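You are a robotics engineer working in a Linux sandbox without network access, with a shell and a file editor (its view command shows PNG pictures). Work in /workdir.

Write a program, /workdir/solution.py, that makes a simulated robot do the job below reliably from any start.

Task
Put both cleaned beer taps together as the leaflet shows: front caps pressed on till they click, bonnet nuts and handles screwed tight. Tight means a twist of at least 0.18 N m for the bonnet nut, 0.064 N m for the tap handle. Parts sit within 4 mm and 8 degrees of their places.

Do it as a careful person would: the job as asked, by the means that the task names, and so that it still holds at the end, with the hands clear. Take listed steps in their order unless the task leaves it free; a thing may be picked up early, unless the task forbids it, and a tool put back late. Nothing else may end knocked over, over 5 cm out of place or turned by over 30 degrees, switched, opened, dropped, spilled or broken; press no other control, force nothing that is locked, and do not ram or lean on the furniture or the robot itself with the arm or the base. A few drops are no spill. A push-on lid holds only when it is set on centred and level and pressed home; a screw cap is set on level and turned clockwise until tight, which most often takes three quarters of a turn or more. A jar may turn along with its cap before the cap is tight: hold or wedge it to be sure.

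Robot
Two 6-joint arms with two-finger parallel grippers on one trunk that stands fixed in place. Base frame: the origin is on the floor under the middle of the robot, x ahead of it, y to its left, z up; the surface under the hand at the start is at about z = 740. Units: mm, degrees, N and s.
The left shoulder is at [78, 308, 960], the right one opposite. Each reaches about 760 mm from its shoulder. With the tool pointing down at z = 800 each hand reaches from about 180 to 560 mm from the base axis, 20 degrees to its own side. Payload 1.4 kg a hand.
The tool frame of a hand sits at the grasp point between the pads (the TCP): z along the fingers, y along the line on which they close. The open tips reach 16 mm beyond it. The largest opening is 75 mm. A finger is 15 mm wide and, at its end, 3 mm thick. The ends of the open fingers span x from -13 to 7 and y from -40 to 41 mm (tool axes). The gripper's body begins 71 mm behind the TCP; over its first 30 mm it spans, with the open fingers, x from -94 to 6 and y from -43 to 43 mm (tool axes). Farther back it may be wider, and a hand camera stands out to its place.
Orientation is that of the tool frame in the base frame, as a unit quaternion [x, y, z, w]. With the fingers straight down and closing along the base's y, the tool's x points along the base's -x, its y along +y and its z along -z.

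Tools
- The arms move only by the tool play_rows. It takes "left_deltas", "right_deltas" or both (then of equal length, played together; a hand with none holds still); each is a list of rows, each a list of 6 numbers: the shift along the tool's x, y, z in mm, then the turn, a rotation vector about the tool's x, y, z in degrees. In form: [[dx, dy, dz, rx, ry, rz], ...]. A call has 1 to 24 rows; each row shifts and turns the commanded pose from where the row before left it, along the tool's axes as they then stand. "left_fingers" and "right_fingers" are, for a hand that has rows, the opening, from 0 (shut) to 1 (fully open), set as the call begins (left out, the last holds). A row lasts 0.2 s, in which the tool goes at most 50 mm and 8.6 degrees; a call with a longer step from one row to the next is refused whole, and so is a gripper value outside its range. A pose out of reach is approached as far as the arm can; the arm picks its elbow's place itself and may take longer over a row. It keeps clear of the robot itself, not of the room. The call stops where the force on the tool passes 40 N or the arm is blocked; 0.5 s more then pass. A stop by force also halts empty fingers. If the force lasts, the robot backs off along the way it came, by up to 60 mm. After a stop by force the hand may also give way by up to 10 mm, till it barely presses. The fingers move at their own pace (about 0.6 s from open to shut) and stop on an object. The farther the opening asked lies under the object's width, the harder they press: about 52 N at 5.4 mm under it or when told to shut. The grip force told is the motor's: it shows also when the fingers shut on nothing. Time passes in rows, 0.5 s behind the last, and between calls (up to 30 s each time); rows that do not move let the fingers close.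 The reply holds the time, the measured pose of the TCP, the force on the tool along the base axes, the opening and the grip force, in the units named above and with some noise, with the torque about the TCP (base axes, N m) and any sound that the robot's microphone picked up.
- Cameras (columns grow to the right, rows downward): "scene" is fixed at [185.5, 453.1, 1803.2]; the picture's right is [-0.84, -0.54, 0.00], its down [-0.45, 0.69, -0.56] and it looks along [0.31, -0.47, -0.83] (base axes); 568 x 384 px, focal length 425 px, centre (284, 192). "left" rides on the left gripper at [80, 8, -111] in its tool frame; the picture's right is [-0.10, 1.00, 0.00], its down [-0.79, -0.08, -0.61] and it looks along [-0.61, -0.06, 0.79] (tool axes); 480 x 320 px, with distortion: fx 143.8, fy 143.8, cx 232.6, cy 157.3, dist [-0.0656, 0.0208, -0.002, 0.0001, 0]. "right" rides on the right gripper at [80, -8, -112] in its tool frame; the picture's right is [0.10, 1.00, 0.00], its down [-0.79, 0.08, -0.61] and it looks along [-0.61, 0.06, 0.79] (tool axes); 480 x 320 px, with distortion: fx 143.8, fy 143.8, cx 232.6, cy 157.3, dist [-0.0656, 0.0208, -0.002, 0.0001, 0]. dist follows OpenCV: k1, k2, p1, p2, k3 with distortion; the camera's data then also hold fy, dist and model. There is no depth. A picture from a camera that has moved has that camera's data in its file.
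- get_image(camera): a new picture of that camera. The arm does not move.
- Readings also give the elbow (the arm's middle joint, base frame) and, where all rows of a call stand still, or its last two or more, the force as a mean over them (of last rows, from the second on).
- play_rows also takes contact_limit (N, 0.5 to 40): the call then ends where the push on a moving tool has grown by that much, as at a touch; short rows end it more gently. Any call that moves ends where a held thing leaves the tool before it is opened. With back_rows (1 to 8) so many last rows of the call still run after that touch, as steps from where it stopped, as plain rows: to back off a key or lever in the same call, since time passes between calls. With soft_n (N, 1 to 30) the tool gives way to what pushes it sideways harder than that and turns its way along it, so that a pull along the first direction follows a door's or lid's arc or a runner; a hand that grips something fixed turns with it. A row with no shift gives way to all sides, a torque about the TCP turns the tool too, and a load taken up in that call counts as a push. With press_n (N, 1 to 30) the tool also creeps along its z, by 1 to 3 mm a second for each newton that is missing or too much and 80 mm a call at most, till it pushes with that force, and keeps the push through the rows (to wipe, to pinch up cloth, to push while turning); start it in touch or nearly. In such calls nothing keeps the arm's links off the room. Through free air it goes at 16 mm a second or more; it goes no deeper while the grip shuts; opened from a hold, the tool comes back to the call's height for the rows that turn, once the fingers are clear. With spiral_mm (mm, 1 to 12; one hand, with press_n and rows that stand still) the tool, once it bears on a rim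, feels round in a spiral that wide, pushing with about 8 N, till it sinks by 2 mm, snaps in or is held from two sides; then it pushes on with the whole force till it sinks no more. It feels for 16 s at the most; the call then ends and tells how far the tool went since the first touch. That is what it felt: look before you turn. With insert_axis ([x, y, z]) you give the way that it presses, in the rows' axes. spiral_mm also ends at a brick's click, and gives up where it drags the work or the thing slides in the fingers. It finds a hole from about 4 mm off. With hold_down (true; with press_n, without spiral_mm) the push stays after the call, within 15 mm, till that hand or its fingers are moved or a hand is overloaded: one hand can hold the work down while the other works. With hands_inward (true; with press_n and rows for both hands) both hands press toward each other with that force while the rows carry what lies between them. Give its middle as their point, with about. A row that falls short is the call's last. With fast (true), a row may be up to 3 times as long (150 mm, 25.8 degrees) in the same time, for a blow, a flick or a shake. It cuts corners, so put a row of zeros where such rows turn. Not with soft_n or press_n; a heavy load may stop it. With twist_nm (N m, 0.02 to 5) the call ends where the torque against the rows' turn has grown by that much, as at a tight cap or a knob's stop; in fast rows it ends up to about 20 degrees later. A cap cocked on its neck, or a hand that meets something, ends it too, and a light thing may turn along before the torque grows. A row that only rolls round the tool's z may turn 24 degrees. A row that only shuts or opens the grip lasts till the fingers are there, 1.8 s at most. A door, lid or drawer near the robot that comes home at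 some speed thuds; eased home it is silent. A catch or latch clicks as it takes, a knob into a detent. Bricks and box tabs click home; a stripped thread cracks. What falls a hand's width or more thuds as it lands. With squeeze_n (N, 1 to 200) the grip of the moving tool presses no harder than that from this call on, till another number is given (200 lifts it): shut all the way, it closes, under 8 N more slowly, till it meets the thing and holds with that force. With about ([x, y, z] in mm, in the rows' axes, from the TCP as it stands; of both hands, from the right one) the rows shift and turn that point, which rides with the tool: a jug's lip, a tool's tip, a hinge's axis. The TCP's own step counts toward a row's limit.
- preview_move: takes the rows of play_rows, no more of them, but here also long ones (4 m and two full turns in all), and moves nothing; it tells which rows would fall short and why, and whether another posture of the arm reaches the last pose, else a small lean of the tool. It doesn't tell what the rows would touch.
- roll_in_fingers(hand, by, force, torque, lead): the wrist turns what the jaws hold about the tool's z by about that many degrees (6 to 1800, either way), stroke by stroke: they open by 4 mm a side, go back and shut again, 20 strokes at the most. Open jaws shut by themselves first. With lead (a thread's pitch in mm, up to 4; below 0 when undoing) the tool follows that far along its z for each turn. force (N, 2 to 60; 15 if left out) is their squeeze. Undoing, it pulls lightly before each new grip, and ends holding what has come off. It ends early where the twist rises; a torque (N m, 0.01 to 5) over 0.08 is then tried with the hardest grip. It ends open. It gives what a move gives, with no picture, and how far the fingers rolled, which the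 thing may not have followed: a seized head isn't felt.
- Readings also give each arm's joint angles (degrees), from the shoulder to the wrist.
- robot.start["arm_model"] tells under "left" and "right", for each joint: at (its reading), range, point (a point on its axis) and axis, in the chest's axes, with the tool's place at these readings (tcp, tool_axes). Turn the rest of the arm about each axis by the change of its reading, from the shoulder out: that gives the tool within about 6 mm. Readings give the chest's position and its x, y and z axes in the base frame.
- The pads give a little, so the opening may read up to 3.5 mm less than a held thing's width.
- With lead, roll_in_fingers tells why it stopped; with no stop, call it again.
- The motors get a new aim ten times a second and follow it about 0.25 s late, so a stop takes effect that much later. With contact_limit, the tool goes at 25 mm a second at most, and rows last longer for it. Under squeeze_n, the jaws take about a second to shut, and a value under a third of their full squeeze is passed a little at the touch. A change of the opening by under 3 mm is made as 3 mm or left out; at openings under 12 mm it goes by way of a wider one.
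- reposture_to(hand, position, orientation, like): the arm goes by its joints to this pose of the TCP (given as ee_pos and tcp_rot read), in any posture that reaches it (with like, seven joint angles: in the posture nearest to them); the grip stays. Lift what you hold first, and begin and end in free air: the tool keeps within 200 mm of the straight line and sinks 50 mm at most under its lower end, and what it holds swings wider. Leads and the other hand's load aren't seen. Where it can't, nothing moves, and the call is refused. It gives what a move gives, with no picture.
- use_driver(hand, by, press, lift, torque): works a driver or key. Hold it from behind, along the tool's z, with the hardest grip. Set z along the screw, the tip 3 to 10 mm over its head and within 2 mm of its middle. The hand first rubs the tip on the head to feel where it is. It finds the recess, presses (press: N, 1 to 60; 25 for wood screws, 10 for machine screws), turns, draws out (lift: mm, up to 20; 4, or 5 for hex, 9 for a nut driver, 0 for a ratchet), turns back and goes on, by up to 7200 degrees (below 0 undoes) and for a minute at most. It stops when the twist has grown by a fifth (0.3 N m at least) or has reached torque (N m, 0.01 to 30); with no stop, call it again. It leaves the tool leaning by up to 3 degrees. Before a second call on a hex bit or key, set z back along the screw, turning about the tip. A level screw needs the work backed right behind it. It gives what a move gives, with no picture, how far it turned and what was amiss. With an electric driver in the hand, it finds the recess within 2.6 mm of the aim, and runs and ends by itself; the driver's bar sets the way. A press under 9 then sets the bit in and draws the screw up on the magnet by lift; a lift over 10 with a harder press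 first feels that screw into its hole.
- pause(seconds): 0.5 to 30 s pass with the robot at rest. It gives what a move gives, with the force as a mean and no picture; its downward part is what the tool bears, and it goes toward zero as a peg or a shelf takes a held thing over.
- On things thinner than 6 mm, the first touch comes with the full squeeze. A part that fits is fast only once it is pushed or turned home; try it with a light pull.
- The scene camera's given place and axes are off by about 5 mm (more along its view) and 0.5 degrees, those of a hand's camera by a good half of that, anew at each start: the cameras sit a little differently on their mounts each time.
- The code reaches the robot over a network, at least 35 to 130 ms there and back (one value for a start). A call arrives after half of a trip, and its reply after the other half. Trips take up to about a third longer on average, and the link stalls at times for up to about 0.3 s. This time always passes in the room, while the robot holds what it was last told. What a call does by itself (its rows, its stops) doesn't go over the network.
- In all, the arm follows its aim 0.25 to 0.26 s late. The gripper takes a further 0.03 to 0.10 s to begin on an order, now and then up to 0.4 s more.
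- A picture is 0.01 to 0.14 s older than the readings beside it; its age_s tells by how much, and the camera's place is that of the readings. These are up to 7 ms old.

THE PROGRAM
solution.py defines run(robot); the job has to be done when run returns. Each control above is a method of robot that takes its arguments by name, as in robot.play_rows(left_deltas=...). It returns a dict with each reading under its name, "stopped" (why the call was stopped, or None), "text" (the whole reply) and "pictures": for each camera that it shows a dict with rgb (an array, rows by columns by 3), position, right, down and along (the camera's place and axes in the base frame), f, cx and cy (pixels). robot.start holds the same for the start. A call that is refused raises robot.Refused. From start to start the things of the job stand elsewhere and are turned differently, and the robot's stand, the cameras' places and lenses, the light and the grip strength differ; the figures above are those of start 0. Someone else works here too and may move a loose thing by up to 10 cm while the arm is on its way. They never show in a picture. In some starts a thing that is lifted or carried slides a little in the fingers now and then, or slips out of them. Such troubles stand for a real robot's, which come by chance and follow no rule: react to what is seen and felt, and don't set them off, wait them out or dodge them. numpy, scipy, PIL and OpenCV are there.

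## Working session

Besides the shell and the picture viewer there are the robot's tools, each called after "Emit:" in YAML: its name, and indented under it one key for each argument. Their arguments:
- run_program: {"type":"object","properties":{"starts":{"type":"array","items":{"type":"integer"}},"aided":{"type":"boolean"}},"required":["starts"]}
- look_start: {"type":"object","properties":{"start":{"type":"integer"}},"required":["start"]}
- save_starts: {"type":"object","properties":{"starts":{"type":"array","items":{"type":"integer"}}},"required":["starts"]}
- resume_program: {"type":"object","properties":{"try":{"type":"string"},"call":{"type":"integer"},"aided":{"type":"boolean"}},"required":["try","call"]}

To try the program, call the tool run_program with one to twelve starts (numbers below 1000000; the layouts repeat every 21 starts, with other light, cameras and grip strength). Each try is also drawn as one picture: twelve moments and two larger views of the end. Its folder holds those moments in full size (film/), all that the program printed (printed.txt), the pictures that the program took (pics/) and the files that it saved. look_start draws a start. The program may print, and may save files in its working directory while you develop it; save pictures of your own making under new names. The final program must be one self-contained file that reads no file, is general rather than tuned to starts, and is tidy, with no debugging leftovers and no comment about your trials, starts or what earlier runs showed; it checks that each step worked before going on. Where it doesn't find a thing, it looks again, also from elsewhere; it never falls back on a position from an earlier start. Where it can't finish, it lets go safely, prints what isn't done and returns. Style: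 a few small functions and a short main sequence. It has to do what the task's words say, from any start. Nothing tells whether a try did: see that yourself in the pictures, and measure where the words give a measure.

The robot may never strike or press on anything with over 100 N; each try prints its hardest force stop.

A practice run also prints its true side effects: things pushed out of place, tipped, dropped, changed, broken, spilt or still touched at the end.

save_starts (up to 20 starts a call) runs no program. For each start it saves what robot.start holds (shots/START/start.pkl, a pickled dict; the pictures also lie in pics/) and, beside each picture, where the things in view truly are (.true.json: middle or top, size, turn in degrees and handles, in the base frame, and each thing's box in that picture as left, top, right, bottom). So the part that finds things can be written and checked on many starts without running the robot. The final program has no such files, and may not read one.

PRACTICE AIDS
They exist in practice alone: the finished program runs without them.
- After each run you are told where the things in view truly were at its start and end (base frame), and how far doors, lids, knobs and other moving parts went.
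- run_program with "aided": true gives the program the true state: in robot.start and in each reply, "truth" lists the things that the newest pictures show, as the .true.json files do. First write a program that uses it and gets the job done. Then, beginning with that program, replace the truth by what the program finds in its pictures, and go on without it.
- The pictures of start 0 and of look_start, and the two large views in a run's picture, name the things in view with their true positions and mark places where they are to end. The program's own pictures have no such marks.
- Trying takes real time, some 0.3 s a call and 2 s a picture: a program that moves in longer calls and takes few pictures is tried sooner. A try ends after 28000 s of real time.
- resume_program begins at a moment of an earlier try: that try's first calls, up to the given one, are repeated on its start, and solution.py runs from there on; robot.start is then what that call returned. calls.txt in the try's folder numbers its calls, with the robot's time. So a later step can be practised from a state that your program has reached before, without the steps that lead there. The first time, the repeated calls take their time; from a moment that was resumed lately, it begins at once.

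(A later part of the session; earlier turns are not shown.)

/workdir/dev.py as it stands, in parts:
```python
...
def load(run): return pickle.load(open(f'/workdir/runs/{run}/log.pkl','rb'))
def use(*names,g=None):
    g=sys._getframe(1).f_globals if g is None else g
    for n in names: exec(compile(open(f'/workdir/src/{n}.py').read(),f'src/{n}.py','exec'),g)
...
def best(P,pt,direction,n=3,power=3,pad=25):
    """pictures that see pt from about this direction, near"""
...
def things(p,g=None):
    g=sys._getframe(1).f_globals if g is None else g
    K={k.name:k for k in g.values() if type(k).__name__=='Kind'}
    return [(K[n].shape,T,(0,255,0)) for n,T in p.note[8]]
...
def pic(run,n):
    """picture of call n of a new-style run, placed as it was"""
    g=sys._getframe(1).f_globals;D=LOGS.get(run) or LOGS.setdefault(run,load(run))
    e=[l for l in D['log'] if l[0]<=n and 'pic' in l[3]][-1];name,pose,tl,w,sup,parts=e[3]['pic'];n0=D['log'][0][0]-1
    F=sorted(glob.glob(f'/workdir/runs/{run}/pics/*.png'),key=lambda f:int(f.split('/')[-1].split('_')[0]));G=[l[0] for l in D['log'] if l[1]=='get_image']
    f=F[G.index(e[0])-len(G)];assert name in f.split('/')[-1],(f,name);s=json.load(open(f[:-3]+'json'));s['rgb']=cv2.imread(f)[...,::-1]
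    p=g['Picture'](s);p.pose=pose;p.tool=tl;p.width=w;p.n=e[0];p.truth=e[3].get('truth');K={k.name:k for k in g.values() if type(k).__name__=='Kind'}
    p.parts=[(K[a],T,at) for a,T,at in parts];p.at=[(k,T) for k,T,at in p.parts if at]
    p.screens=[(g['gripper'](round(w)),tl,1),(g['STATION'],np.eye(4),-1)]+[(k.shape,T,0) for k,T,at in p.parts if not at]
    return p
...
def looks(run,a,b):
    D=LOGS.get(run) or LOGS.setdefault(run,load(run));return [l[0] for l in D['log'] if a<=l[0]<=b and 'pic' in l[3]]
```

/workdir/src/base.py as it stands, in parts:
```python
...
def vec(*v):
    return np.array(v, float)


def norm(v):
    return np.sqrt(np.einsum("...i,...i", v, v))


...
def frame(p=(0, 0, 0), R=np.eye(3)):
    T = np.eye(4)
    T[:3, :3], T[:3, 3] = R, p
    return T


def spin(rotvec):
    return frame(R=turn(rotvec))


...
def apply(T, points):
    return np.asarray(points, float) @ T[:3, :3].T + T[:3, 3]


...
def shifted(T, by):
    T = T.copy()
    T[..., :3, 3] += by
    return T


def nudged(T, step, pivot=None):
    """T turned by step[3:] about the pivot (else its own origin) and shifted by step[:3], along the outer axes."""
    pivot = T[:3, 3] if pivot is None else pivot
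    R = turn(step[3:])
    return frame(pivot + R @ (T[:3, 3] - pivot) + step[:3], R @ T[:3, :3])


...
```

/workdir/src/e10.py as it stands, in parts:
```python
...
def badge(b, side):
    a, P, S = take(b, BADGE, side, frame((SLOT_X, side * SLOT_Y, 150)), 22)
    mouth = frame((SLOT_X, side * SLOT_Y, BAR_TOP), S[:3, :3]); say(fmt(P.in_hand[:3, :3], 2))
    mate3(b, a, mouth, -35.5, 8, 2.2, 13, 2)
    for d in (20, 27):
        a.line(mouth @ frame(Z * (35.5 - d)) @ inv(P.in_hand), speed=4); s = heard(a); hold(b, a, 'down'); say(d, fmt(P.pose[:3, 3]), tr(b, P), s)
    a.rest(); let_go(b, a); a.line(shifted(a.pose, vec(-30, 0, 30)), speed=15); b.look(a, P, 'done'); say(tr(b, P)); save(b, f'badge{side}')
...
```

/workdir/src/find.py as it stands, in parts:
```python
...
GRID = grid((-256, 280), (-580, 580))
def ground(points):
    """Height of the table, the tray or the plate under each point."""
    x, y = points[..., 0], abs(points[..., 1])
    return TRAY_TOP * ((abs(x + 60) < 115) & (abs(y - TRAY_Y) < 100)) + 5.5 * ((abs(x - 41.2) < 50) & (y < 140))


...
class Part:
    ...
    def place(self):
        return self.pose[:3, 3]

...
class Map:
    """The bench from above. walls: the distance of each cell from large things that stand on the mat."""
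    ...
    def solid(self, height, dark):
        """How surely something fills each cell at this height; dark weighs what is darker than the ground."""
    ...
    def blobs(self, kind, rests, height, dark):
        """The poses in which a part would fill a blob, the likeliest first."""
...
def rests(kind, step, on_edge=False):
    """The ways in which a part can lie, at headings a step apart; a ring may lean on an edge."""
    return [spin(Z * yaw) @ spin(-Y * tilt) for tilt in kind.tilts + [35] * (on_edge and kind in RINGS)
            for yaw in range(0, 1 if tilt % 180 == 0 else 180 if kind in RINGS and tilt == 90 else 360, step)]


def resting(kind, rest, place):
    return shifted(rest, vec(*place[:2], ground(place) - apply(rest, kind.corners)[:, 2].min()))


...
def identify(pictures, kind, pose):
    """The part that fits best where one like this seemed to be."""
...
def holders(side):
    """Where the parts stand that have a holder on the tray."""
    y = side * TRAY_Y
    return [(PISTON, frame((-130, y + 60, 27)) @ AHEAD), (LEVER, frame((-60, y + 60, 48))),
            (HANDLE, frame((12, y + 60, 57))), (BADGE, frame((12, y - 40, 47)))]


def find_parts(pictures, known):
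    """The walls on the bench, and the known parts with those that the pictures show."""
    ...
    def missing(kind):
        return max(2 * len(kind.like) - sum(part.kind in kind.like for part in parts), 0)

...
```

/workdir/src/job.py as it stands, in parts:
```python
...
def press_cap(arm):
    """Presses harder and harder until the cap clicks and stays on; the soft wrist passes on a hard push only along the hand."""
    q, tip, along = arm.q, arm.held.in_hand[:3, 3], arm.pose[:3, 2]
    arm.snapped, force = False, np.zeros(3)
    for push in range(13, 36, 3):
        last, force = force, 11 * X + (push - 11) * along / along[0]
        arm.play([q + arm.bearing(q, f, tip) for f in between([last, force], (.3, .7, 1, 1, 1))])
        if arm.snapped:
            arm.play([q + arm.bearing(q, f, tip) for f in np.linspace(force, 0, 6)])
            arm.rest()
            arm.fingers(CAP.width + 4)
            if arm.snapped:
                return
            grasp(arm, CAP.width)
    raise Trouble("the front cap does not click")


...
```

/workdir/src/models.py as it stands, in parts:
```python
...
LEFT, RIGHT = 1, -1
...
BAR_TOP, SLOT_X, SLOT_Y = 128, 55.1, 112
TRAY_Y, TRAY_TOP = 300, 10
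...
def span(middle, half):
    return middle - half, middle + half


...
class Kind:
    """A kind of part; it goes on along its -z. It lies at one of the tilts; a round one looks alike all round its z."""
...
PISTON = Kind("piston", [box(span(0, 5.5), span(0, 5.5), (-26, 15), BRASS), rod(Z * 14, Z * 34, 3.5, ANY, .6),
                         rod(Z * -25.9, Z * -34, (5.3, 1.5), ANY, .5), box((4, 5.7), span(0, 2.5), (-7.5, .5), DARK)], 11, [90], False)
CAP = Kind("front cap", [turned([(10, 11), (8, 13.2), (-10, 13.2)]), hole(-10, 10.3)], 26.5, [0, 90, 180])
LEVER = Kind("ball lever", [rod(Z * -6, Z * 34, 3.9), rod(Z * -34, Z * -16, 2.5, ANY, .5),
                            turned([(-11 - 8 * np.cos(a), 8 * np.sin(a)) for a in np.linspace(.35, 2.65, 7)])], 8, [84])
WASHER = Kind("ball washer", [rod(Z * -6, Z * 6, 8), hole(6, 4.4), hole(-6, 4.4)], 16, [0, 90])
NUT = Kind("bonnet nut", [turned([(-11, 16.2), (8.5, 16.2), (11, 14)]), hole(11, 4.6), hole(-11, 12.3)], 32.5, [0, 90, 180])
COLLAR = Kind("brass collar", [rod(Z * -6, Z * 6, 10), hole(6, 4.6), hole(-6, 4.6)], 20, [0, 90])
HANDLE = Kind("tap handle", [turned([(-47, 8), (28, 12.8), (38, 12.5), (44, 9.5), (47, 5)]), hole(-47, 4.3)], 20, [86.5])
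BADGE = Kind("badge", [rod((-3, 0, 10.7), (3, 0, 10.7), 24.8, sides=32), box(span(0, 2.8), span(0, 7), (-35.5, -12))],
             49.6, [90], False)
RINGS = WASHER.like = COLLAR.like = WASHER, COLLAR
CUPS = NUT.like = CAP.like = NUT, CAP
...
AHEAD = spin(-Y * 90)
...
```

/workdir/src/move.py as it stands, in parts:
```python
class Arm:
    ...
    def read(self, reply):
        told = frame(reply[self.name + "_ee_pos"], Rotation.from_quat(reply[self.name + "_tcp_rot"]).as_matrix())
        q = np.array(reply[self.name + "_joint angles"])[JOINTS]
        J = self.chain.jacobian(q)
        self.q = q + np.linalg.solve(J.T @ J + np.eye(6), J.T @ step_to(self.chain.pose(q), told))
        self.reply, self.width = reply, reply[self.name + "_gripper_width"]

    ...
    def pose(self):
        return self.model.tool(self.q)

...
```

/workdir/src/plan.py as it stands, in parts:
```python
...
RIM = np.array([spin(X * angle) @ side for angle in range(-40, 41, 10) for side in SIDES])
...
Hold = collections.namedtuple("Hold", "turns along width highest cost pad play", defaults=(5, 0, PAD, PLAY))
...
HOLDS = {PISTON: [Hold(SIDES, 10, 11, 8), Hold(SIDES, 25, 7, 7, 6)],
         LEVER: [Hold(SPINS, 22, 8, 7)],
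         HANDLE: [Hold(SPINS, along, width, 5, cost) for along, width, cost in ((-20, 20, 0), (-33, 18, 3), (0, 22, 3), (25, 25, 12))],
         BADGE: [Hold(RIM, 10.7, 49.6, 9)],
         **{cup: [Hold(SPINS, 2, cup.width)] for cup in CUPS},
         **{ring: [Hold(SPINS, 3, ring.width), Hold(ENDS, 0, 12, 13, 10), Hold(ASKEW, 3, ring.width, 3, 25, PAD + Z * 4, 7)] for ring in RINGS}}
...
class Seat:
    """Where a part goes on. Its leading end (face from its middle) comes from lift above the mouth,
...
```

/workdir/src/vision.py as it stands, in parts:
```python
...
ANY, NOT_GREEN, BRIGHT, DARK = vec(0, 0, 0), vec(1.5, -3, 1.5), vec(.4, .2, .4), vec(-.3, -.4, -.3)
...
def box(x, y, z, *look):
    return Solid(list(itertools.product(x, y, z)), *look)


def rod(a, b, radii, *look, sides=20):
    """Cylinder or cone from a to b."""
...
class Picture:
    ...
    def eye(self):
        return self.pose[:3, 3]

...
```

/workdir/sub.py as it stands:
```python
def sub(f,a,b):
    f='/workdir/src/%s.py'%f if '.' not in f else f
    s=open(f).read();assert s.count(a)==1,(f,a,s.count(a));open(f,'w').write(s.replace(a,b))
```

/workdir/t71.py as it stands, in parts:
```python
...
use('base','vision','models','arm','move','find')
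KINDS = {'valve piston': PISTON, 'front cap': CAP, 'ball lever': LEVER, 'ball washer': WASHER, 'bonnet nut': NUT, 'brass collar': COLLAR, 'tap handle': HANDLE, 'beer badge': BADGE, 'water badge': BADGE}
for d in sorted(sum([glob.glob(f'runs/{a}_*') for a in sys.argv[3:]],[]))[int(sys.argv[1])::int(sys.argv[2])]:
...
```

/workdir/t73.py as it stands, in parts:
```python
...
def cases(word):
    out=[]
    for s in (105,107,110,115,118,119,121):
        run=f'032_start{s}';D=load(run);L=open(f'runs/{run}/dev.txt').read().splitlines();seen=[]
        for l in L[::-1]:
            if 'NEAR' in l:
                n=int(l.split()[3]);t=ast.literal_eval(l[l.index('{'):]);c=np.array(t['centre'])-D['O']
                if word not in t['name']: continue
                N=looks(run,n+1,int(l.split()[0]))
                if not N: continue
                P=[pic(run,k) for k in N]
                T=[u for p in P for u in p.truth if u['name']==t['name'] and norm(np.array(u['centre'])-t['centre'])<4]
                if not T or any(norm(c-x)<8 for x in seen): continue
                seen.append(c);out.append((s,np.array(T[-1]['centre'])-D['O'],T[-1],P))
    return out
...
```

```bash
cd /workdir && python3 - <<'E'
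import glob,collections
C=collections.defaultdict(list)
for f in sorted(glob.glob('runs/030*/dev.txt')):
    k=None
    for l in open(f):
        if ' #' in l:
            k=' '.join(l.split()[5:]) if 'put_on' in l else None
            if k: C[k].append(0)
        elif ' aim ' in l and k: C[k][-1]+=1
for k,v in C.items(): print(k,v)
E
cp -r src old/src8
python3 - <<'E'
from sub import sub
sub('models','''box((4, 5.7), span(0, 2.5), (-7.5, .5), DARK)]''','''box(span(0, 5.7), span(0, 2.5), (-7.5, .5), DARK)]''')
sub('models','8, [84])','8, [93])')
sub('find','''        self.fitted, self.sure = False, self.in_holder
''','''        self.fitted, self.sure = False, self.in_holder
''')
E
cat > t74.py <<'E'
"""t74.py i n: second survey of run 032 again, then the near views"""
from dev import *
import ast
use('base','vision','models','arm','move','find')
KINDS = {'valve piston': PISTON, 'front cap': CAP, 'ball lever': LEVER, 'ball washer': WASHER, 'bonnet nut': NUT, 'brass collar': COLLAR, 'tap handle': HANDLE, 'beer badge': BADGE, 'water badge': BADGE}
def des(p): 
    T=p.pose;return f's{p.support:.2f} tilt{np.degrees(np.arccos(T[2,2])):.0f} xup{np.degrees(np.arccos(T[2,0])):.0f}'
for s in (105,107,110,115,118,119,121)[int(sys.argv[1])::int(sys.argv[2])]:
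    run=f'032_start{s}';D=load(run);L=open(f'runs/{run}/dev.txt').read().splitlines()
    end=int([l for l in L if ' survey ' in l][-1].split()[0]);beg=int([l for l in L if 'DROP' in l][-1].split()[0])
    P=[pic(run,n) for n in looks(run,beg+1,end)]
    for p in P: p.screens=p.screens[:2]
    t0=time.time();M,parts=find_parts(P,[]);print('==',s,len(P),len(parts),f'{time.time()-t0:.0f}s');seen=[]
    for l in L[::-1]:
        if 'NEAR' not in l: continue
        n=int(l.split()[3]);t=ast.literal_eval(l[l.index('{'):]);N=[pic(run,k) for k in looks(run,n+1,int(l.split()[0]))]
        T=[u for p in N or P for u in p.truth if u['name']==t['name'] and norm(np.array(u['centre'])-t['centre'])<4]
        if not T: continue
        t=T[-1];c=np.array(t['centre'])-D['O'];k=KINDS[t['name']]
        if any(norm(c-x)<8 for x in seen) or any(norm(c-H[:3,3])<2.5 for _,H in holders(1)+holders(-1)): continue
        seen.append(c);f=min([p for p in parts if p.kind is k],key=lambda p:norm(p.place-c),default=None)
        o=f"  {k.name} {c} t{t.get('tilt',0)}: "
        if f is None or norm(f.place-c)>30: print(o,'MISSED',*[f'{p.place.round()} {p.support:.2f}' for p in parts if p.kind is k]);continue
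        o+=f'd{norm(f.place-c):.0f} {des(f)}'
        if N:
            for p in N: p.screens=p.screens[:2]+[(q.kind.shape,q.pose,0) for q in parts if q is not f]
            g=identify(N,k,f.pose);o+=f' | near d{norm(g.place-c):.0f} {des(g)}'
        print(o,flush=True)
E
python3 - <<'E'
from sub import sub
sub('find','''    elif place[2] - ground(place) < 15:
        guesses = [(kind, nudged(pose, vec(*pose[:3, 2] * along, 0, 0, yaw))) for along in (-14, 0, 14) for yaw in (0, 180)]
    else:
        guesses = [(kind, nudged(pose, vec(0, 0, 0, 0, 0, yaw))) for yaw in ((0,) if kind.round else (-15, 0, 15))]
''','''    elif Part(kind, pose).in_holder:
        guesses = [(kind, nudged(pose, vec(0, 0, 0, 0, 0, yaw))) for yaw in ((0,) if kind.round else (-15, 0, 15))]
    elif kind is BADGE:
        guesses = [(kind, pose @ nudged(np.eye(4), vec(0, 0, 0, angle, 0, 0), Z * 10.7)) for angle in range(0, 360, 20)]
    else:
        guesses = [(kind, nudged(pose, vec(*pose[:3, 2] * along, 0, 0, yaw)) @ spin(Z * roll))
                   for along in (-14, 0, 14) for yaw in (0, 180) for roll in (0, 90)[:2 - kind.round]]
''')
sub('find','''        return self.kind.half > 20 and self.place[2] - ground(self.place) > 15
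''','''        return any(kind is self.kind and norm(pose[:3, 3] - self.place) < 6 for kind, pose in HOLDERS)
''')
sub('find','''def holders(side):
    """Where the parts stand that have a holder on the tray."""
    y = side * TRAY_Y
    return [(PISTON, frame((-130, y + 60, 27)) @ AHEAD), (LEVER, frame((-60, y + 60, 48))),
            (HANDLE, frame((12, y + 60, 57))), (BADGE, frame((12, y - 40, 47)))]


''','')
sub('models','''AHEAD = spin(-Y * 90)
''','''AHEAD = spin(-Y * 90)
HOLDERS = [(kind, shifted(pose, Y * side * TRAY_Y)) for side in (LEFT, RIGHT) for kind, pose in (
    (PISTON, frame((-130, 60, 27)) @ AHEAD), (LEVER, frame((-60, 60, 48))), (HANDLE, frame((12, 60, 57))), (BADGE, frame((12, -40, 47))))]
''')
sub('find','holders(LEFT) + holders(RIGHT)','HOLDERS')
sub('bench','holders(LEFT) + holders(RIGHT)','HOLDERS')
sub('find','''        for kind, height, dark in ((COLLAR, 8, .1), (CAP, 21, 0), (HANDLE, 7, .7), (PISTON, 7, .1), (LEVER, 7, .1), (BADGE, 5, .3)):
            if missing(kind):
                poses = bench_map.blobs(kind, rests(kind, 15) if kind.half > 20 else [np.eye(4)], height, dark)
''','''        for kind, height, dark, roll in ((COLLAR, 8, .1, 0), (CAP, 21, 0, 0), (HANDLE, 7, .7, 0), (PISTON, 7, .1, 0),
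                                         (LEVER, 7, .1, 0), (BADGE, 5, .3, 0), (BADGE, 25, .3, 90)):
            if missing(kind):
                poses = bench_map.blobs(kind, rests(kind, 15) @ spin(Z * roll) if kind.half > 20 else [np.eye(4)], height, dark)
''')
E
sed -i 's/holders(1)+holders(-1)/HOLDERS/' t74.py; export OMP_NUM_THREADS=1 OPENBLAS_NUM_THREADS=1; (python3 t74.py 0 2 > o0.txt 2>&1 & python3 t74.py 1 2 > o1.txt 2>&1; wait); cat o0.txt o1.txt
```

```text
piston [2, 2, 2, 1, 2, 4, 5, 8, 8, 2, 2, 4, 22, 0, 1, 1, 3, 1, 5, 2, 2, 3, 2, 1]
front cap [2, 1, 1, 2, 2, 2, 1, 2, 1, 2, 1, 1, 1, 2, 2, 1, 1, 1, 1, 1, 1, 2, 1]
ball lever [1, 1, 1, 1, 1, 1, 1, 1, 1, 1, 1, 1, 1, 1, 1, 1, 1, 1, 1, 1, 1, 1, 1]
ball washer [1, 1, 1, 0, 1, 1, 7, 1, 1, 1, 1, 1, 1, 1, 1, 1, 1, 1, 1, 1, 8, 1, 1]
bonnet nut [1, 1, 1, 1, 2, 1, 8, 2, 1, 1, 1, 1, 1, 1, 5, 1, 1, 1, 1, 1, 2, 1]
brass collar [1, 1, 1, 1, 0, 1, 1, 2, 1, 1, 1, 1, 1, 1, 1, 1, 1, 1, 1, 1, 1, 1]
tap handle [1, 1, 1, 1, 2, 1, 1, 1, 1, 1, 1, 1, 1, 1, 1, 1, 1, 1, 1, 1, 1]
badge [1, 1, 1, 1, 1, 1, 1, 1, 1, 1, 1, 1, 1, 1, 1, 1, 1, 1]
== 105 14 16 35s
  piston [-149. -181.    5.] t90: d2 s0.53 tilt87 xup94 | near d1 s0.52 tilt88 xup85
  badge [  21. -267.   13.] t90: d0 s0.63 tilt92 xup2 | near d1 s0.57 tilt91 xup1
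  ball lever [ -66. -178.   10.] t80: d1 s0.46 tilt80 xup13 | near d2 s0.40 tilt81 xup13
  piston [-133.  334.   15.] t0: d1 s0.63 tilt88 xup6 | near d1 s0.60 tilt89 xup3
== 110 14 16 24s
  badge [-8. 14. 27.] t65: d1 s0.58 tilt64 xup88
  ball lever [-128.  169.    7.] t95:  MISSED [ -60. -240.   47.] 0.53 [ 52. 375.   7.] 0.60
  piston [-158.  221.   15.] t90: d1 s0.51 tilt88 xup93 | near d1 s0.52 tilt88 xup91
== 118 14 16 27s
  piston [-148. -169.    5.] t0: d1 s0.57 tilt88 xup7 | near d2 s0.56 tilt89 xup4
  badge [-40.  23.   9.] t85: d1 s0.66 tilt86 xup16 | near d2 s0.64 tilt86 xup16
  ball lever [ -65. -178.   10.] t80: d2 s0.54 tilt80 xup10 | near d2 s0.49 tilt80 xup10
  badge [ 69. 254.  10.] t102: d1 s0.66 tilt102 xup12 | near d0 s0.63 tilt102 xup12
== 121 14 16 42s
  badge [ -4. 217.  29.] t58:  MISSED [  12. -340.   49.] 0.66 [ 204. -292.    2.] 0.60
  ball lever [-72. 250.  17.] t95: d2 s0.44 tilt96 xup6 | near d1 s0.46 tilt96 xup6
  piston [-144.  222.   15.] t0: d1 s0.62 tilt90 xup0 | near d1 s0.59 tilt89 xup5
== 107 14 16 37s
  piston [-136. -212.   15.] t0: d2 s0.51 tilt88 xup9 | near d1 s0.65 tilt88 xup4
  badge [  1. 135.  25.] t56: d1 s0.58 tilt58 xup90 | near d21 s0.52 tilt179 xup91
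  ball lever [-124.  242.   17.] t95: d1 s0.48 tilt95 xup7 | near d2 s0.44 tilt93 xup7
  piston [-130.  184.    5.] t90: d2 s0.53 tilt88 xup92 | near d2 s0.56 tilt88 xup98
== 115 14 16 69s
  ball lever [ -16. -232.   17.] t95: d2 s0.48 tilt95 xup6 | near d2 s0.50 tilt96 xup7
  piston [-133. -240.   27.] t0: d1 s0.54 tilt89 xup5 | near d1 s0.55 tilt90 xup1
  ball lever [-57. 223.  17.] t95:  MISSED [ -18. -231.   17.] 0.48 [ -25. -203.    8.] 0.58
  piston [-169.   99.    5.] t180: d1 s0.53 tilt90 xup9 | near d2 s0.50 tilt91 xup12
== 119 14 16 24s
  piston [-133. -167.    5.] t90: d1 s0.54 tilt90 xup86 | near d1 s0.52 tilt91 xup87
  badge [ -22. -339.   34.] t86: d2 s0.56 tilt85 xup6 | near d0 s0.64 tilt86 xup5
  ball lever [  -2. -245.   17.] t95: d3 s0.48 tilt93 xup3 | near d2 s0.45 tilt93 xup5
  badge [ -8. 189.  35.] t0: d10 s0.59 tilt56 xup90 | near d1 s0.64 tilt1 xup89
  ball lever [-66. 227.  17.] t95:  MISSED [  -4. -246.   16.] 0.48 [  53. -268.    7.] 0.61
  piston [-152.  262.   15.] t0: d1 s0.61 tilt89 xup2 | near d1 s0.58 tilt90 xup3
```

```bash
cd /workdir && cat > t75.py <<'E'
"""candidates for dropped things"""
from dev import *
use('base','vision','models','arm','move','find')
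def survey2(s):
    run=f'032_start{s}';L=open(f'runs/{run}/dev.txt').read().splitlines()
    end=int([l for l in L if ' survey ' in l][-1].split()[0]);beg=int([l for l in L if 'DROP' in l][-1].split()[0])
    P=[pic(run,n) for n in looks(run,beg+1,end)]
    for p in P: p.screens=p.screens[:2]
    return P
if __name__=='__main__':
  for s,kind,c,args in ((110,LEVER,(-128,169,7),(7,.1,0)),(115,LEVER,(-57,223,17),(7,.1,0)),(119,LEVER,(-66,227,17),(7,.1,0)),(121,BADGE,(-4,217,29),(25,.3,90)))[int(sys.argv[1])::2]:
    P=survey2(s);M=Map(P);poses=M.blobs(kind,rests(kind,15)@spin(Z*args[2]),*args[:2]);print(s,len(poses))
    for i,T in enumerate(poses[:36]):
        if norm(T[:3,3]-c)<30 or i<6:
            f=identify(P,kind,T);print('  ',i,T[:3,3].round(),T[:3,2].round(1),'->',f.place.round(),f.pose[:3,2].round(1),f'{f.support:.2f} {f.evidence:.1f}','TRUE' if norm(f.place-c)<4 else '')
    im=M.solid(*args[:2]);cv2.imwrite(f'pics/m{s}.png',np.uint8(im[::-1,::-1].clip(0,1)*255))
E
export OMP_NUM_THREADS=1 OPENBLAS_NUM_THREADS=1; (python3 t75.py 0 > o0.txt 2>&1 & python3 t75.py 1 > o1.txt 2>&1; wait); cat o0.txt o1.txt; python3 -c "
import cv2,numpy as np
cv2.imwrite('pics/a.png',np.vstack([np.hstack([cv2.imread(f'pics/m{s}.png') for s in r]) for r in((110,115),(119,121))]))"
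```

```text
110 70
   0 [-128.  168.    7.] [-0.7 -0.7 -0.1] -> [-127.  169.    7.] [-0.7 -0.7 -0. ] 0.45 3.3 TRUE
   1 [-158.  220.   17.] [-0.7 -0.7 -0.1] -> [-156.  221.   19.] [-0.8 -0.6 -0. ] 0.40 2.6 
   2 [-6. 14. 13.] [-0.  -1.  -0.1] -> [-8. -4.  9.] [ 0.1  1.  -0.1] 0.36 2.0 
   3 [  40. -336.   17.] [ 0.7  0.7 -0.1] -> [  51. -331.   20.] [ 0.3  0.9 -0.4] 0.30 1.2 
   4 [-78.  92.   7.] [ 0.7 -0.7 -0.1] -> [-79.  92.   4.] [ 0.6 -0.8  0. ] 0.23 0.2 
   5 [-94. 108.   7.] [-0.7  0.7 -0.1] -> [-79.  92.   8.] [ 0.6 -0.8 -0.1] 0.23 0.1 
119 62
   0 [-132. -166.    7.] [-1.  -0.3 -0.1] -> [-141. -170.   11.] [ 1.   0.3 -0. ] 0.38 2.6 
   1 [-142.  262.   17.] [-1.   0.  -0.1] -> [-158.  259.   13.] [1. 0. 0.] 0.44 3.4 
   2 [-78. 466.   7.] [-0.7 -0.7 -0.1] -> [-66. 474.  10.] [ 0.9  0.5 -0.2] 0.27 0.6 
   3 [-64. 226.  17.] [ 0.   1.  -0.1] -> [-66. 226.  18.] [ 0.   1.  -0.1] 0.40 2.6 TRUE
   4 [-84.  46.   7.] [ 0.7 -0.7 -0.1] -> [-84.  48.   8.] [ 0.7 -0.7 -0.1] 0.21 -0.1 
   5 [-100.   62.    7.] [-0.7  0.7 -0.1] -> [-88.  51.   9.] [ 0.7 -0.7 -0.1] 0.20 -0.2 
115 61
   0 [-168.  100.    7.] [ 1.   0.3 -0.1] -> [-187.   98.    6.] [ 1.   0.3 -0. ] 0.43 3.5 
   1 [ -6. 264.  17.] [-0.  -1.  -0.1] -> [ -8. 262.  21.] [-0.3 -1.  -0.1] 0.25 0.4 
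   2 [-56. 222.  17.] [ 0.   1.  -0.1] -> [-56. 223.  17.] [ 0.1  1.  -0.1] 0.37 2.6 TRUE
   3 [-130. -232.   17.] [ 1.  -0.  -0.1] -> [-144. -233.   24.] [ 1. -0.  0.] 0.40 3.0 
   4 [-128. -444.    7.] [ 0.7 -0.7 -0.1] -> [-124. -444.    8.] [ 0.8 -0.6 -0.1] 0.28 0.7 
   5 [-114. -232.   17.] [-1.   0.  -0.1] -> [-119. -234.   24.] [-1.  0.  0.] 0.40 2.9 
121 47
   0 [-136. -240.   35.] [ 1. -0.  0.] -> [-133. -237.   26.] [ 0.6 -0.4  0.7] 0.38 2.5 
   1 [ 10. 214.  35.] [-1.  0.  0.] -> [ 17. 216.  27.] [-0.5 -0.   0.9] 0.18 -0.9 
   2 [  46. -330.   35.] [0. 1. 0.] -> [  34. -327.   19.] [-0.2 -0.3  0.9] 0.29 0.9 
   3 [-136.  210.   35.] [-1.  0.  0.] -> [-151.  222.   25.] [0.5 0.3 0.8] 0.34 2.2 
   4 [  28. -350.   35.] [-0.5  0.9  0. ] -> [  25. -339.   29.] [-0.1  0.1  1. ] 0.44 3.2 
   5 [  -8. -274.   35.] [-0.7  0.7  0. ] -> [ -16. -263.   25.] [ 0.3 -0.2  0.9] 0.30 1.6 
```

View /workdir/pics/a.png

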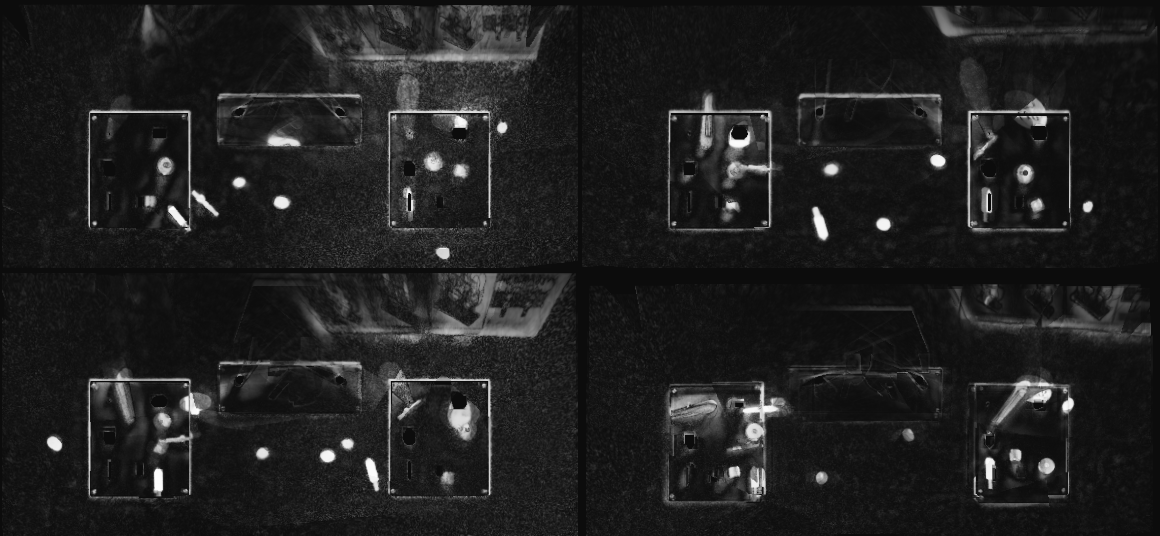

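```bash
cd /workdir && python3 - <<'E'
from sub import sub
sub('find','''        """The poses in which a part would fill a blob, the likeliest first."""''','''        """How well and in which pose a part would fill each blob, the best first."""''')
sub('find','''        return [resting(kind, rests[scores[:, i, j].argmax()], GRID[i, j]) for i, j in sorted(peaks, key=lambda p: -best[tuple(p)])]
''','''        return [(best[i, j], resting(kind, rests[scores[:, i, j].argmax()], GRID[i, j]))
                for i, j in sorted(peaks, key=lambda p: -best[tuple(p)])]
''')
sub('find','''                poses = bench_map.blobs(kind, rests(kind, 15) @ spin(Z * roll) if kind.half > 20 else [np.eye(4)], height, dark)
                poses = [pose for pose in poses if not any(map(Part(kind, pose).overlaps, parts))]
                candidates += [identify(pictures, kind, pose) for pose in poses[:most]]
''','''                blobs = bench_map.blobs(kind, rests(kind, 15) @ spin(Z * roll) if kind.half > 20 else [np.eye(4)], height, dark)
                for fill, pose in [blob for blob in blobs if not any(map(Part(kind, blob[1]).overlaps, parts))][:most]:
                    if fill > .08:
                        candidates.append(identify(pictures, kind, pose))
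                        candidates[-1].fill = fill
''')
E
cat > t76.py <<'E'
from t75 import *
for s in (105,107,110,115,118,119,121)[int(sys.argv[1])::2]:
    P=survey2(s);M=Map(P);print(s)
    for kind,args in((LEVER,(7,.1,0)),(PISTON,(7,.1,0)),(HANDLE,(7,.7,0)),(BADGE,(5,.3,0)),(BADGE,(25,.3,90))):
        B=M.blobs(kind,rests(kind,15)@spin(Z*args[2]),*args[:2])
        print('  ',kind.name[-6:],*[f'{f:.2f}({T[0,3]:.0f},{T[1,3]:.0f})' for f,T in B[:8]])
E
export OMP_NUM_THREADS=1 OPENBLAS_NUM_THREADS=1; (python3 t76.py 0 > o0.txt 2>&1 & python3 t76.py 1 > o1.txt 2>&1; wait); cat o0.txt o1.txt
```

```text
105
    lever 0.56(-150,-180) 0.50(-64,-176) 0.49(-136,336) 0.41(58,-280) 0.39(-110,314) 0.39(8,-254) 0.37(6,-274) 0.35(88,-106)
   piston 0.60(-150,-180) 0.56(-136,336) 0.50(-64,-176) 0.44(60,-280) 0.41(12,-254) 0.40(8,-274) 0.36(60,246) 0.35(38,-274)
   handle 0.50(-124,326) 0.37(-142,-184) 0.36(4,-268) 0.32(22,-258) 0.32(36,242) 0.32(44,356) 0.31(62,-196) 0.29(-160,-406)
   badge 0.58(14,-266) 0.35(-134,338) 0.35(42,250) 0.33(-150,-176) 0.30(42,-190) 0.30(-60,-352) 0.30(-118,318) 0.28(78,-212)
   badge 0.40(-138,334) 0.36(38,-284) 0.34(38,-348) 0.33(-72,-180) 0.33(-156,-176) 0.26(48,-192) 0.26(22,244) 0.25(66,-52)
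110
    lever 0.58(-128,168) 0.50(-158,220) 0.40(-6,14) 0.32(40,-336) 0.31(-78,92) 0.31(-94,108) 0.31(16,-418) 0.30(32,-434)
   piston 0.58(-158,220) 0.56(-128,168) 0.44(-6,12) 0.30(36,-342) 0.28(-126,8) 0.26(-86,90) 0.25(58,364) 0.24(58,330)
   handle 0.37(-168,216) 0.36(-126,174) 0.33(-6,8) 0.30(-252,-308) 0.26(-140,250) 0.26(38,352) 0.26(-112,272) 0.26(-120,-240)
   badge 0.33(-2,10) 0.30(-158,224) 0.29(-130,174) 0.27(48,-326) 0.26(-50,-278) 0.26(-68,254) 0.26(-36,-290) 0.23(-140,16)
   badge 0.51(-136,-240) 0.39(-160,222) 0.36(-132,172) 0.26(16,360) 0.24(-12,16) 0.22(44,-364) 0.22(18,-332) 0.21(34,-326)
118
    lever 0.58(-148,-168) 0.43(-62,-176) 0.37(52,248) 0.32(56,-312) 0.32(56,-288) 0.32(-38,-476) 0.32(-224,186) 0.32(-54,-462)
   piston 0.66(-148,-168) 0.42(-62,-176) 0.37(62,264) 0.36(56,246) 0.32(16,328) 0.31(-40,-476) 0.31(-46,-2) 0.29(-34,36)
   handle 0.42(-162,-168) 0.40(4,322) 0.32(60,260) 0.31(-56,2) 0.29(-120,362) 0.28(-104,256) 0.28(-120,258) 0.27(-36,20)
   badge 0.51(70,252) 0.38(-40,26) 0.35(-150,-170) 0.34(-30,8) 0.26(-126,-358) 0.24(-30,-470) 0.24(-46,-478) 0.23(34,-226)
   badge 0.54(-138,360) 0.32(-160,-166) 0.29(48,250) 0.22(-70,-172) 0.22(-70,-194) 0.21(6,332) 0.21(26,342) 0.21(148,-400)
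121
    lever 0.46(-142,222) 0.42(-4,220) 0.41(-126,-232) 0.35(8,176) 0.35(-70,250) 0.34(4,-400) 0.34(20,-406) 0.33(-128,84)
   piston 0.54(-144,222) 0.43(-2,218) 0.41(-126,-232) 0.34(-70,250) 0.33(22,202) 0.32(24,-396) 0.32(8,174) 0.31(0,-398)
   handle 0.40(-144,224) 0.40(8,-284) 0.38(2,198) 0.32(-4,344) 0.32(16,-398) 0.31(-2,-398) 0.29(32,-302) 0.29(-114,-236)
   badge 0.36(-144,216) 0.27(-108,-356) 0.27(-126,-350) 0.26(-56,240) 0.25(8,184) 0.24(30,-396) 0.24(44,-328) 0.23(-2,-404)
   badge 0.53(-136,-240) 0.41(10,214) 0.36(46,-330) 0.28(-136,210) 0.26(28,-350) 0.25(-8,-274) 0.24(-156,232) 0.24(10,-404)
107
    lever 0.53(-130,184) 0.48(-134,-210) 0.42(-122,242) 0.39(2,134) 0.33(-14,-480) 0.32(2,-496) 0.31(-2,442) 0.31(56,290)
   piston 0.57(-130,184) 0.53(-136,-212) 0.43(2,138) 0.40(-122,242) 0.28(-100,262) 0.27(42,-324) 0.26(-2,450) 0.26(20,450)
   handle 0.47(-120,188) 0.37(-130,-204) 0.36(14,346) 0.35(8,124) 0.26(-124,248) 0.26(130,-462) 0.22(32,456) 0.22(20,472)
   badge 0.40(-128,186) 0.37(4,132) 0.33(-136,-208) 0.31(-116,252) 0.29(-72,-310) 0.29(-54,-312) 0.25(4,342) 0.25(-54,280)
   badge 0.37(-140,190) 0.33(-138,-214) 0.28(-126,250) 0.27(-2,138) 0.24(32,-338) 0.23(-140,208) 0.23(44,-372) 0.22(36,-304)
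115
    lever 0.52(-168,100) 0.36(-6,264) 0.33(-56,222) 0.33(-130,-232) 0.33(-128,-444) 0.32(-114,-232) 0.32(-144,-428) 0.31(-50,-142)
   piston 0.57(-168,100) 0.37(-6,252) 0.33(-56,222) 0.32(-128,-230) 0.30(-56,248) 0.30(12,330) 0.29(60,-338) 0.29(38,-326)
   handle 0.49(-162,102) 0.34(20,328) 0.33(-2,328) 0.31(-118,-236) 0.30(-10,256) 0.27(-144,-236) 0.27(-46,274) 0.26(-24,-118)
   badge 0.42(-168,100) 0.30(46,-338) 0.27(-82,-310) 0.26(-10,260) 0.25(-30,-126) 0.24(-52,-126) 0.24(12,326) 0.23(-166,-42)
   badge 0.56(-138,-240) 0.31(22,-330) 0.27(42,326) 0.26(8,246) 0.26(-64,224) 0.26(-14,246) 0.25(64,-54) 0.24(-178,106)
119
    lever 0.55(-132,-166) 0.54(-142,262) 0.33(-78,466) 0.31(-64,226) 0.30(-84,46) 0.30(-100,62) 0.30(2,192) 0.30(-88,-90)
   piston 0.61(-132,-166) 0.59(-152,262) 0.31(-66,476) 0.31(-2,194) 0.29(-68,240) 0.29(86,-108) 0.28(-4,-240) 0.26(-98,-78)
   handle 0.44(-126,266) 0.41(-142,-168) 0.37(2,330) 0.34(-84,-100) 0.30(-14,192) 0.29(14,198) 0.28(24,-232) 0.27(-44,256)
   badge 0.36(-18,-346) 0.35(-34,-346) 0.34(-134,-166) 0.34(10,182) 0.30(-154,260) 0.25(-84,-94) 0.25(-62,474) 0.25(-84,478)
   badge 0.29(-6,182) 0.29(-146,-168) 0.26(-94,396) 0.26(-164,266) 0.25(-78,240) 0.25(-48,-330) 0.25(14,-394) 0.24(-46,-360)
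```

```bash
cd /workdir && python3 - <<'E'
from sub import sub
sub('find','''        """How well and in which pose a part would fill each blob, the best first."""''','''        """The poses in which a part would fill a blob, the likeliest first."""''')
sub('find','''        return [(best[i, j], resting(kind, rests[scores[:, i, j].argmax()], GRID[i, j]))
                for i, j in sorted(peaks, key=lambda p: -best[tuple(p)])]
''','''        return [resting(kind, rests[scores[:, i, j].argmax()], GRID[i, j]) for i, j in sorted(peaks, key=lambda p: -best[tuple(p)])]
''')
sub('find','''                blobs = bench_map.blobs(kind, rests(kind, 15) @ spin(Z * roll) if kind.half > 20 else [np.eye(4)], height, dark)
                for fill, pose in [blob for blob in blobs if not any(map(Part(kind, blob[1]).overlaps, parts))][:most]:
                    if fill > .08:
                        candidates.append(identify(pictures, kind, pose))
                        candidates[-1].fill = fill
''','''                poses = bench_map.blobs(kind, rests(kind, 15) @ spin(Z * roll) if kind.half > 20 else [np.eye(4)], height, dark)
                poses = [pose for pose in poses if not any(map(Part(kind, pose).overlaps, parts))]
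                candidates += [identify(pictures, kind, pose) for pose in poses[:most]]
''')
sub('find','(BADGE, 5, .3, 0), (BADGE, 25, .3, 90)','(BEER, 5, .3, 0), (BEER, 25, .3, 90)')
sub('find','''def disc(radius):''','''def near_edge(point):
    return len(set(ground(point + 11 * np.array([X, Y, -X, -Y])))) > 1


def disc(radius):''')
sub('find','''        on_edge = len(set(ground(place + 11 * np.array([X, Y, -X, -Y])))) > 1
        guesses = [(k, resting(k, rest, place)) for k in kind.like for rest in rests(k, 30 if k is CAP else 45, on_edge)]
''','''        guesses = [(k, resting(k, rest, place)) for k in kind.like for rest in rests(k, 30 if k is CAP else 45, near_edge(place))]
''')
sub('find','''        guesses = [(kind, nudged(pose, vec(0, 0, 0, 0, 0, yaw))) for yaw in ((0,) if kind.round else (-15, 0, 15))]
    elif kind is BADGE:
        guesses = [(kind, pose @ nudged(np.eye(4), vec(0, 0, 0, angle, 0, 0), Z * 10.7)) for angle in range(0, 360, 20)]
''','''        guesses = [(k, nudged(pose, vec(0, 0, 0, 0, 0, yaw))) for k in kind.like for yaw in ((0,) if kind.round else (-15, 0, 15))]
    elif kind in BADGES:
        guesses = [(k, pose @ nudged(np.eye(4), vec(0, 0, 0, angle, 0, 0), DISC)) for k in kind.like for angle in range(0, 360, 24)]
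''')
sub('find','''    return Part(kind, match.pose, match.support, (match.support - .22) * match.seen ** .5)
''','''    along_edge = kind is LEVER and all(map(near_edge, apply(match.pose, [Z * 25, Z * -25])))  # a tray's edge looks like one
    support = match.support - .3 * along_edge
    return Part(kind, match.pose, support, (support - .22) * match.seen ** .5)
''')
sub('find','''        return any(kind is self.kind and''','''        return any(kind in self.kind.like and''')
sub('find','''        return max(2 * len(kind.like) - sum(part.kind in kind.like for part in parts), 0)
''','''        return sum(k in kind.like for k in STOCK) > sum(part.kind in kind.like for part in parts)
''')
sub('models','''BADGE = Kind("badge", [rod((-3, 0, 10.7), (3, 0, 10.7), 24.8, sides=32), box(span(0, 2.8), span(0, 7), (-35.5, -12))],
             49.6, [90], False)
''','''BEER, WATER = (Kind(name, [rod(DISC - X * 3, DISC + X * 3, 24.8, hue, sides=32), box(span(0, 2.8), span(0, 7), (-35.5, -12), hue)],
                    49.6, [90], False) for name, hue in (("beer badge", RED), ("water badge", BLUE)))
''')
sub('models','''BRASS = vec(.9, .1, -1)
''','''BRASS, RED, BLUE, DISC = vec(.9, .1, -1), vec(1, -.5, -.5), vec(-.9, -.3, 1.2), Z * 10.7
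''')
sub('models','''KEYED = PISTON, LEVER, BADGE
''','''BADGES = BEER.like = WATER.like = BEER, WATER
KEYED = PISTON, LEVER, *BADGES
STOCK = (PISTON, LEVER, HANDLE, *RINGS, *CUPS) * 2 + BADGES
''')
sub('models','''HOLDERS = [(kind, shifted(pose, Y * side * TRAY_Y)) for side in (LEFT, RIGHT) for kind, pose in (''','''HOLDERS = [(kind, shifted(pose, Y * side * TRAY_Y)) for side, badge in zip((LEFT, RIGHT), BADGES) for kind, pose in (''')
sub('models','(BADGE, frame((12, -40, 47)))','(badge, frame((12, -40, 47)))')
sub('plan','''         BADGE: [Hold(RIM, 10.7, 49.6, 9)],
''','''         **{badge: [Hold(RIM, DISC[2], badge.width, 9)] for badge in BADGES},
''')
sub('plan','''            BADGE: (frame((SLOT_X, side * SLOT_Y, BAR_TOP)), 35.5, 22, 8, -2.2, 0, 16)}[kind]''','''            **dict.fromkeys(BADGES, (frame((SLOT_X, side * SLOT_Y, BAR_TOP)), 35.5, 22, 8, -2.2, 0, 16))}[kind]''')
sub('job','2 * len(HOLDS)','len(STOCK)')
sub('job','''[(Seat(BADGE, side), []) for side in (LEFT, RIGHT)]''','''[(Seat(BEER, LEFT), []), (Seat(WATER, RIGHT), [])]''')
sub('aid',"'beer badge': BADGE, 'water badge': BADGE","'beer badge': BEER, 'water badge': WATER")
E
sed -i "s/'beer badge': BADGE, 'water badge': BADGE/'beer badge': BEER, 'water badge': WATER/" t74.py t71.py
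sed -i "s/K={k.name:k for k in g.values() if type(k).__name__=='Kind'}\$/K={k.name:k for k in g.values() if type(k).__name__=='Kind'};K['badge']=g['BEER']/" dev.py
sed -i "s/p.parts=\[(K\[a\],T,at) for a,T,at in parts\]/p.parts=[(g['WATER'] if a=='badge' and T[1,3]<0 else K[a],T,at) for a,T,at in parts]/" dev.py
export OMP_NUM_THREADS=1 OPENBLAS_NUM_THREADS=1; (python3 t74.py 0 2 > o0.txt 2>&1 & python3 t74.py 1 2 > o1.txt 2>&1; wait); cat o0.txt o1.txt | grep -v piston
```

```text
== 105 14 16 40s
  water badge [  21. -267.   13.] t90: d1 s0.64 tilt91 xup1 | near d1 s0.60 tilt90 xup1
  ball lever [ -66. -178.   10.] t80: d1 s0.47 tilt80 xup10 | near d2 s0.43 tilt80 xup10
== 110 14 16 29s
  beer badge [-8. 14. 27.] t65: d1 s0.63 tilt65 xup89
  ball lever [-128.  169.    7.] t95: d1 s0.44 tilt92 xup3 | near d2 s0.42 tilt94 xup5
== 118 14 16 32s
  water badge [-40.  23.   9.] t85: d1 s0.59 tilt85 xup14 | near d4 s0.40 tilt84 xup18
  ball lever [ -65. -178.   10.] t80: d2 s0.54 tilt79 xup12 | near d2 s0.49 tilt80 xup10
  beer badge [ 69. 254.  10.] t102: d1 s0.46 tilt103 xup13 | near d1 s0.60 tilt102 xup12
== 121 14 15 63s
  beer badge [ -4. 217.  29.] t58:  MISSED
  ball lever [-72. 250.  17.] t95: d2 s0.44 tilt96 xup6 | near d1 s0.45 tilt95 xup7
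== 107 14 16 42s
  beer badge [  1. 135.  25.] t56: d1 s0.57 tilt57 xup91 | near d1 s0.56 tilt60 xup93
  ball lever [-124.  242.   17.] t95: d1 s0.48 tilt95 xup7 | near d2 s0.44 tilt94 xup10
== 115 14 15 90s
  ball lever [ -16. -232.   17.] t95: d2 s0.48 tilt95 xup6 | near d2 s0.50 tilt96 xup8
  ball lever [-57. 223.  17.] t95: d1 s0.41 tilt97 xup7 | near d17 s0.43 tilt85 xup7
== 119 14 16 33s
  water badge [ -22. -339.   34.] t86: d1 s0.57 tilt84 xup6 | near d0 s0.60 tilt86 xup5
  ball lever [  -2. -245.   17.] t95: d3 s0.48 tilt93 xup3 | near d3 s0.43 tilt93 xup3
  beer badge [ -8. 189.  35.] t0: d15 s0.55 tilt90 xup90 | near d1 s0.58 tilt1 xup89
  ball lever [-66. 227.  17.] t95: d1 s0.44 tilt96 xup8 | near d1 s0.43 tilt94 xup4
```

```bash
cd /workdir && python3 - <<'E'
from sub import sub
sub('find','(BEER, 25, .3, 90)','(BEER, 10, .1, 90)')
E
sed -i 's/for p in N or P for u/for p in N+P for u/' t74.py; export OMP_NUM_THREADS=1 OPENBLAS_NUM_THREADS=1; (python3 t74.py 0 2 > o0.txt 2>&1 & python3 t74.py 1 2 > o1.txt 2>&1; wait); cat o0.txt o1.txt | grep "==\|badge\|MISS"
```

```text
== 105 14 16 42s
  water badge [  21. -267.   13.] t90: d1 s0.64 tilt91 xup1 | near d1 s0.60 tilt90 xup1
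== 110 14 16 27s
  beer badge [-8. 14. 27.] t65: d1 s0.63 tilt65 xup89
== 118 14 16 30s
  water badge [-40.  23.   9.] t85: d1 s0.58 tilt85 xup14 | near d1 s0.41 tilt85 xup16
  beer badge [ 69. 254.  10.] t102: d1 s0.46 tilt103 xup13 | near d0 s0.60 tilt102 xup12
== 121 14 16 32s
  beer badge [ -4. 217.  29.] t58: d8 s0.62 tilt13 xup90 | near d1 s0.58 tilt59 xup90
== 107 14 16 41s
  beer badge [  1. 135.  25.] t56: d1 s0.57 tilt57 xup89 | near d1 s0.56 tilt60 xup88
== 115 14 16 85s
  beer badge [ -6. 254.  43.] t146: d1 s0.62 tilt146 xup90 | near d23 s0.19 tilt33 xup91
== 119 14 15 67s
  water badge [ -22. -339.   34.] t86: d1 s0.57 tilt84 xup6 | near d0 s0.60 tilt86 xup5
  beer badge [ -8. 189.  35.] t0:  MISSED
```

```bash
cd /workdir && python3 - <<'E'
from sub import sub
sub('find','(BEER, 10, .1, 90)','(BEER, 16, .3, 90)')
E
export OMP_NUM_THREADS=1 OPENBLAS_NUM_THREADS=1; (python3 t74.py 0 2 > o0.txt 2>&1 & python3 t74.py 1 2 > o1.txt 2>&1; wait); cat o0.txt o1.txt | grep "==\|beer\|MISS"
```

```text
== 105 14 16 43s
== 110 14 16 28s
  beer badge [-8. 14. 27.] t65: d6 s0.49 tilt96 xup90
== 118 14 16 35s
  beer badge [ 69. 254.  10.] t102: d1 s0.46 tilt103 xup13 | near d0 s0.60 tilt102 xup12
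== 121 14 16 36s
  beer badge [ -4. 217.  29.] t58: d8 s0.62 tilt12 xup90 | near d1 s0.58 tilt59 xup90
== 107 14 16 44s
  beer badge [  1. 135.  25.] t56: d1 s0.57 tilt57 xup89 | near d1 s0.56 tilt60 xup88
== 115 14 15 92s
  beer badge [ -6. 254.  43.] t146:  MISSED
== 119 14 15 81s
  beer badge [ -8. 189.  35.] t0:  MISSED
```

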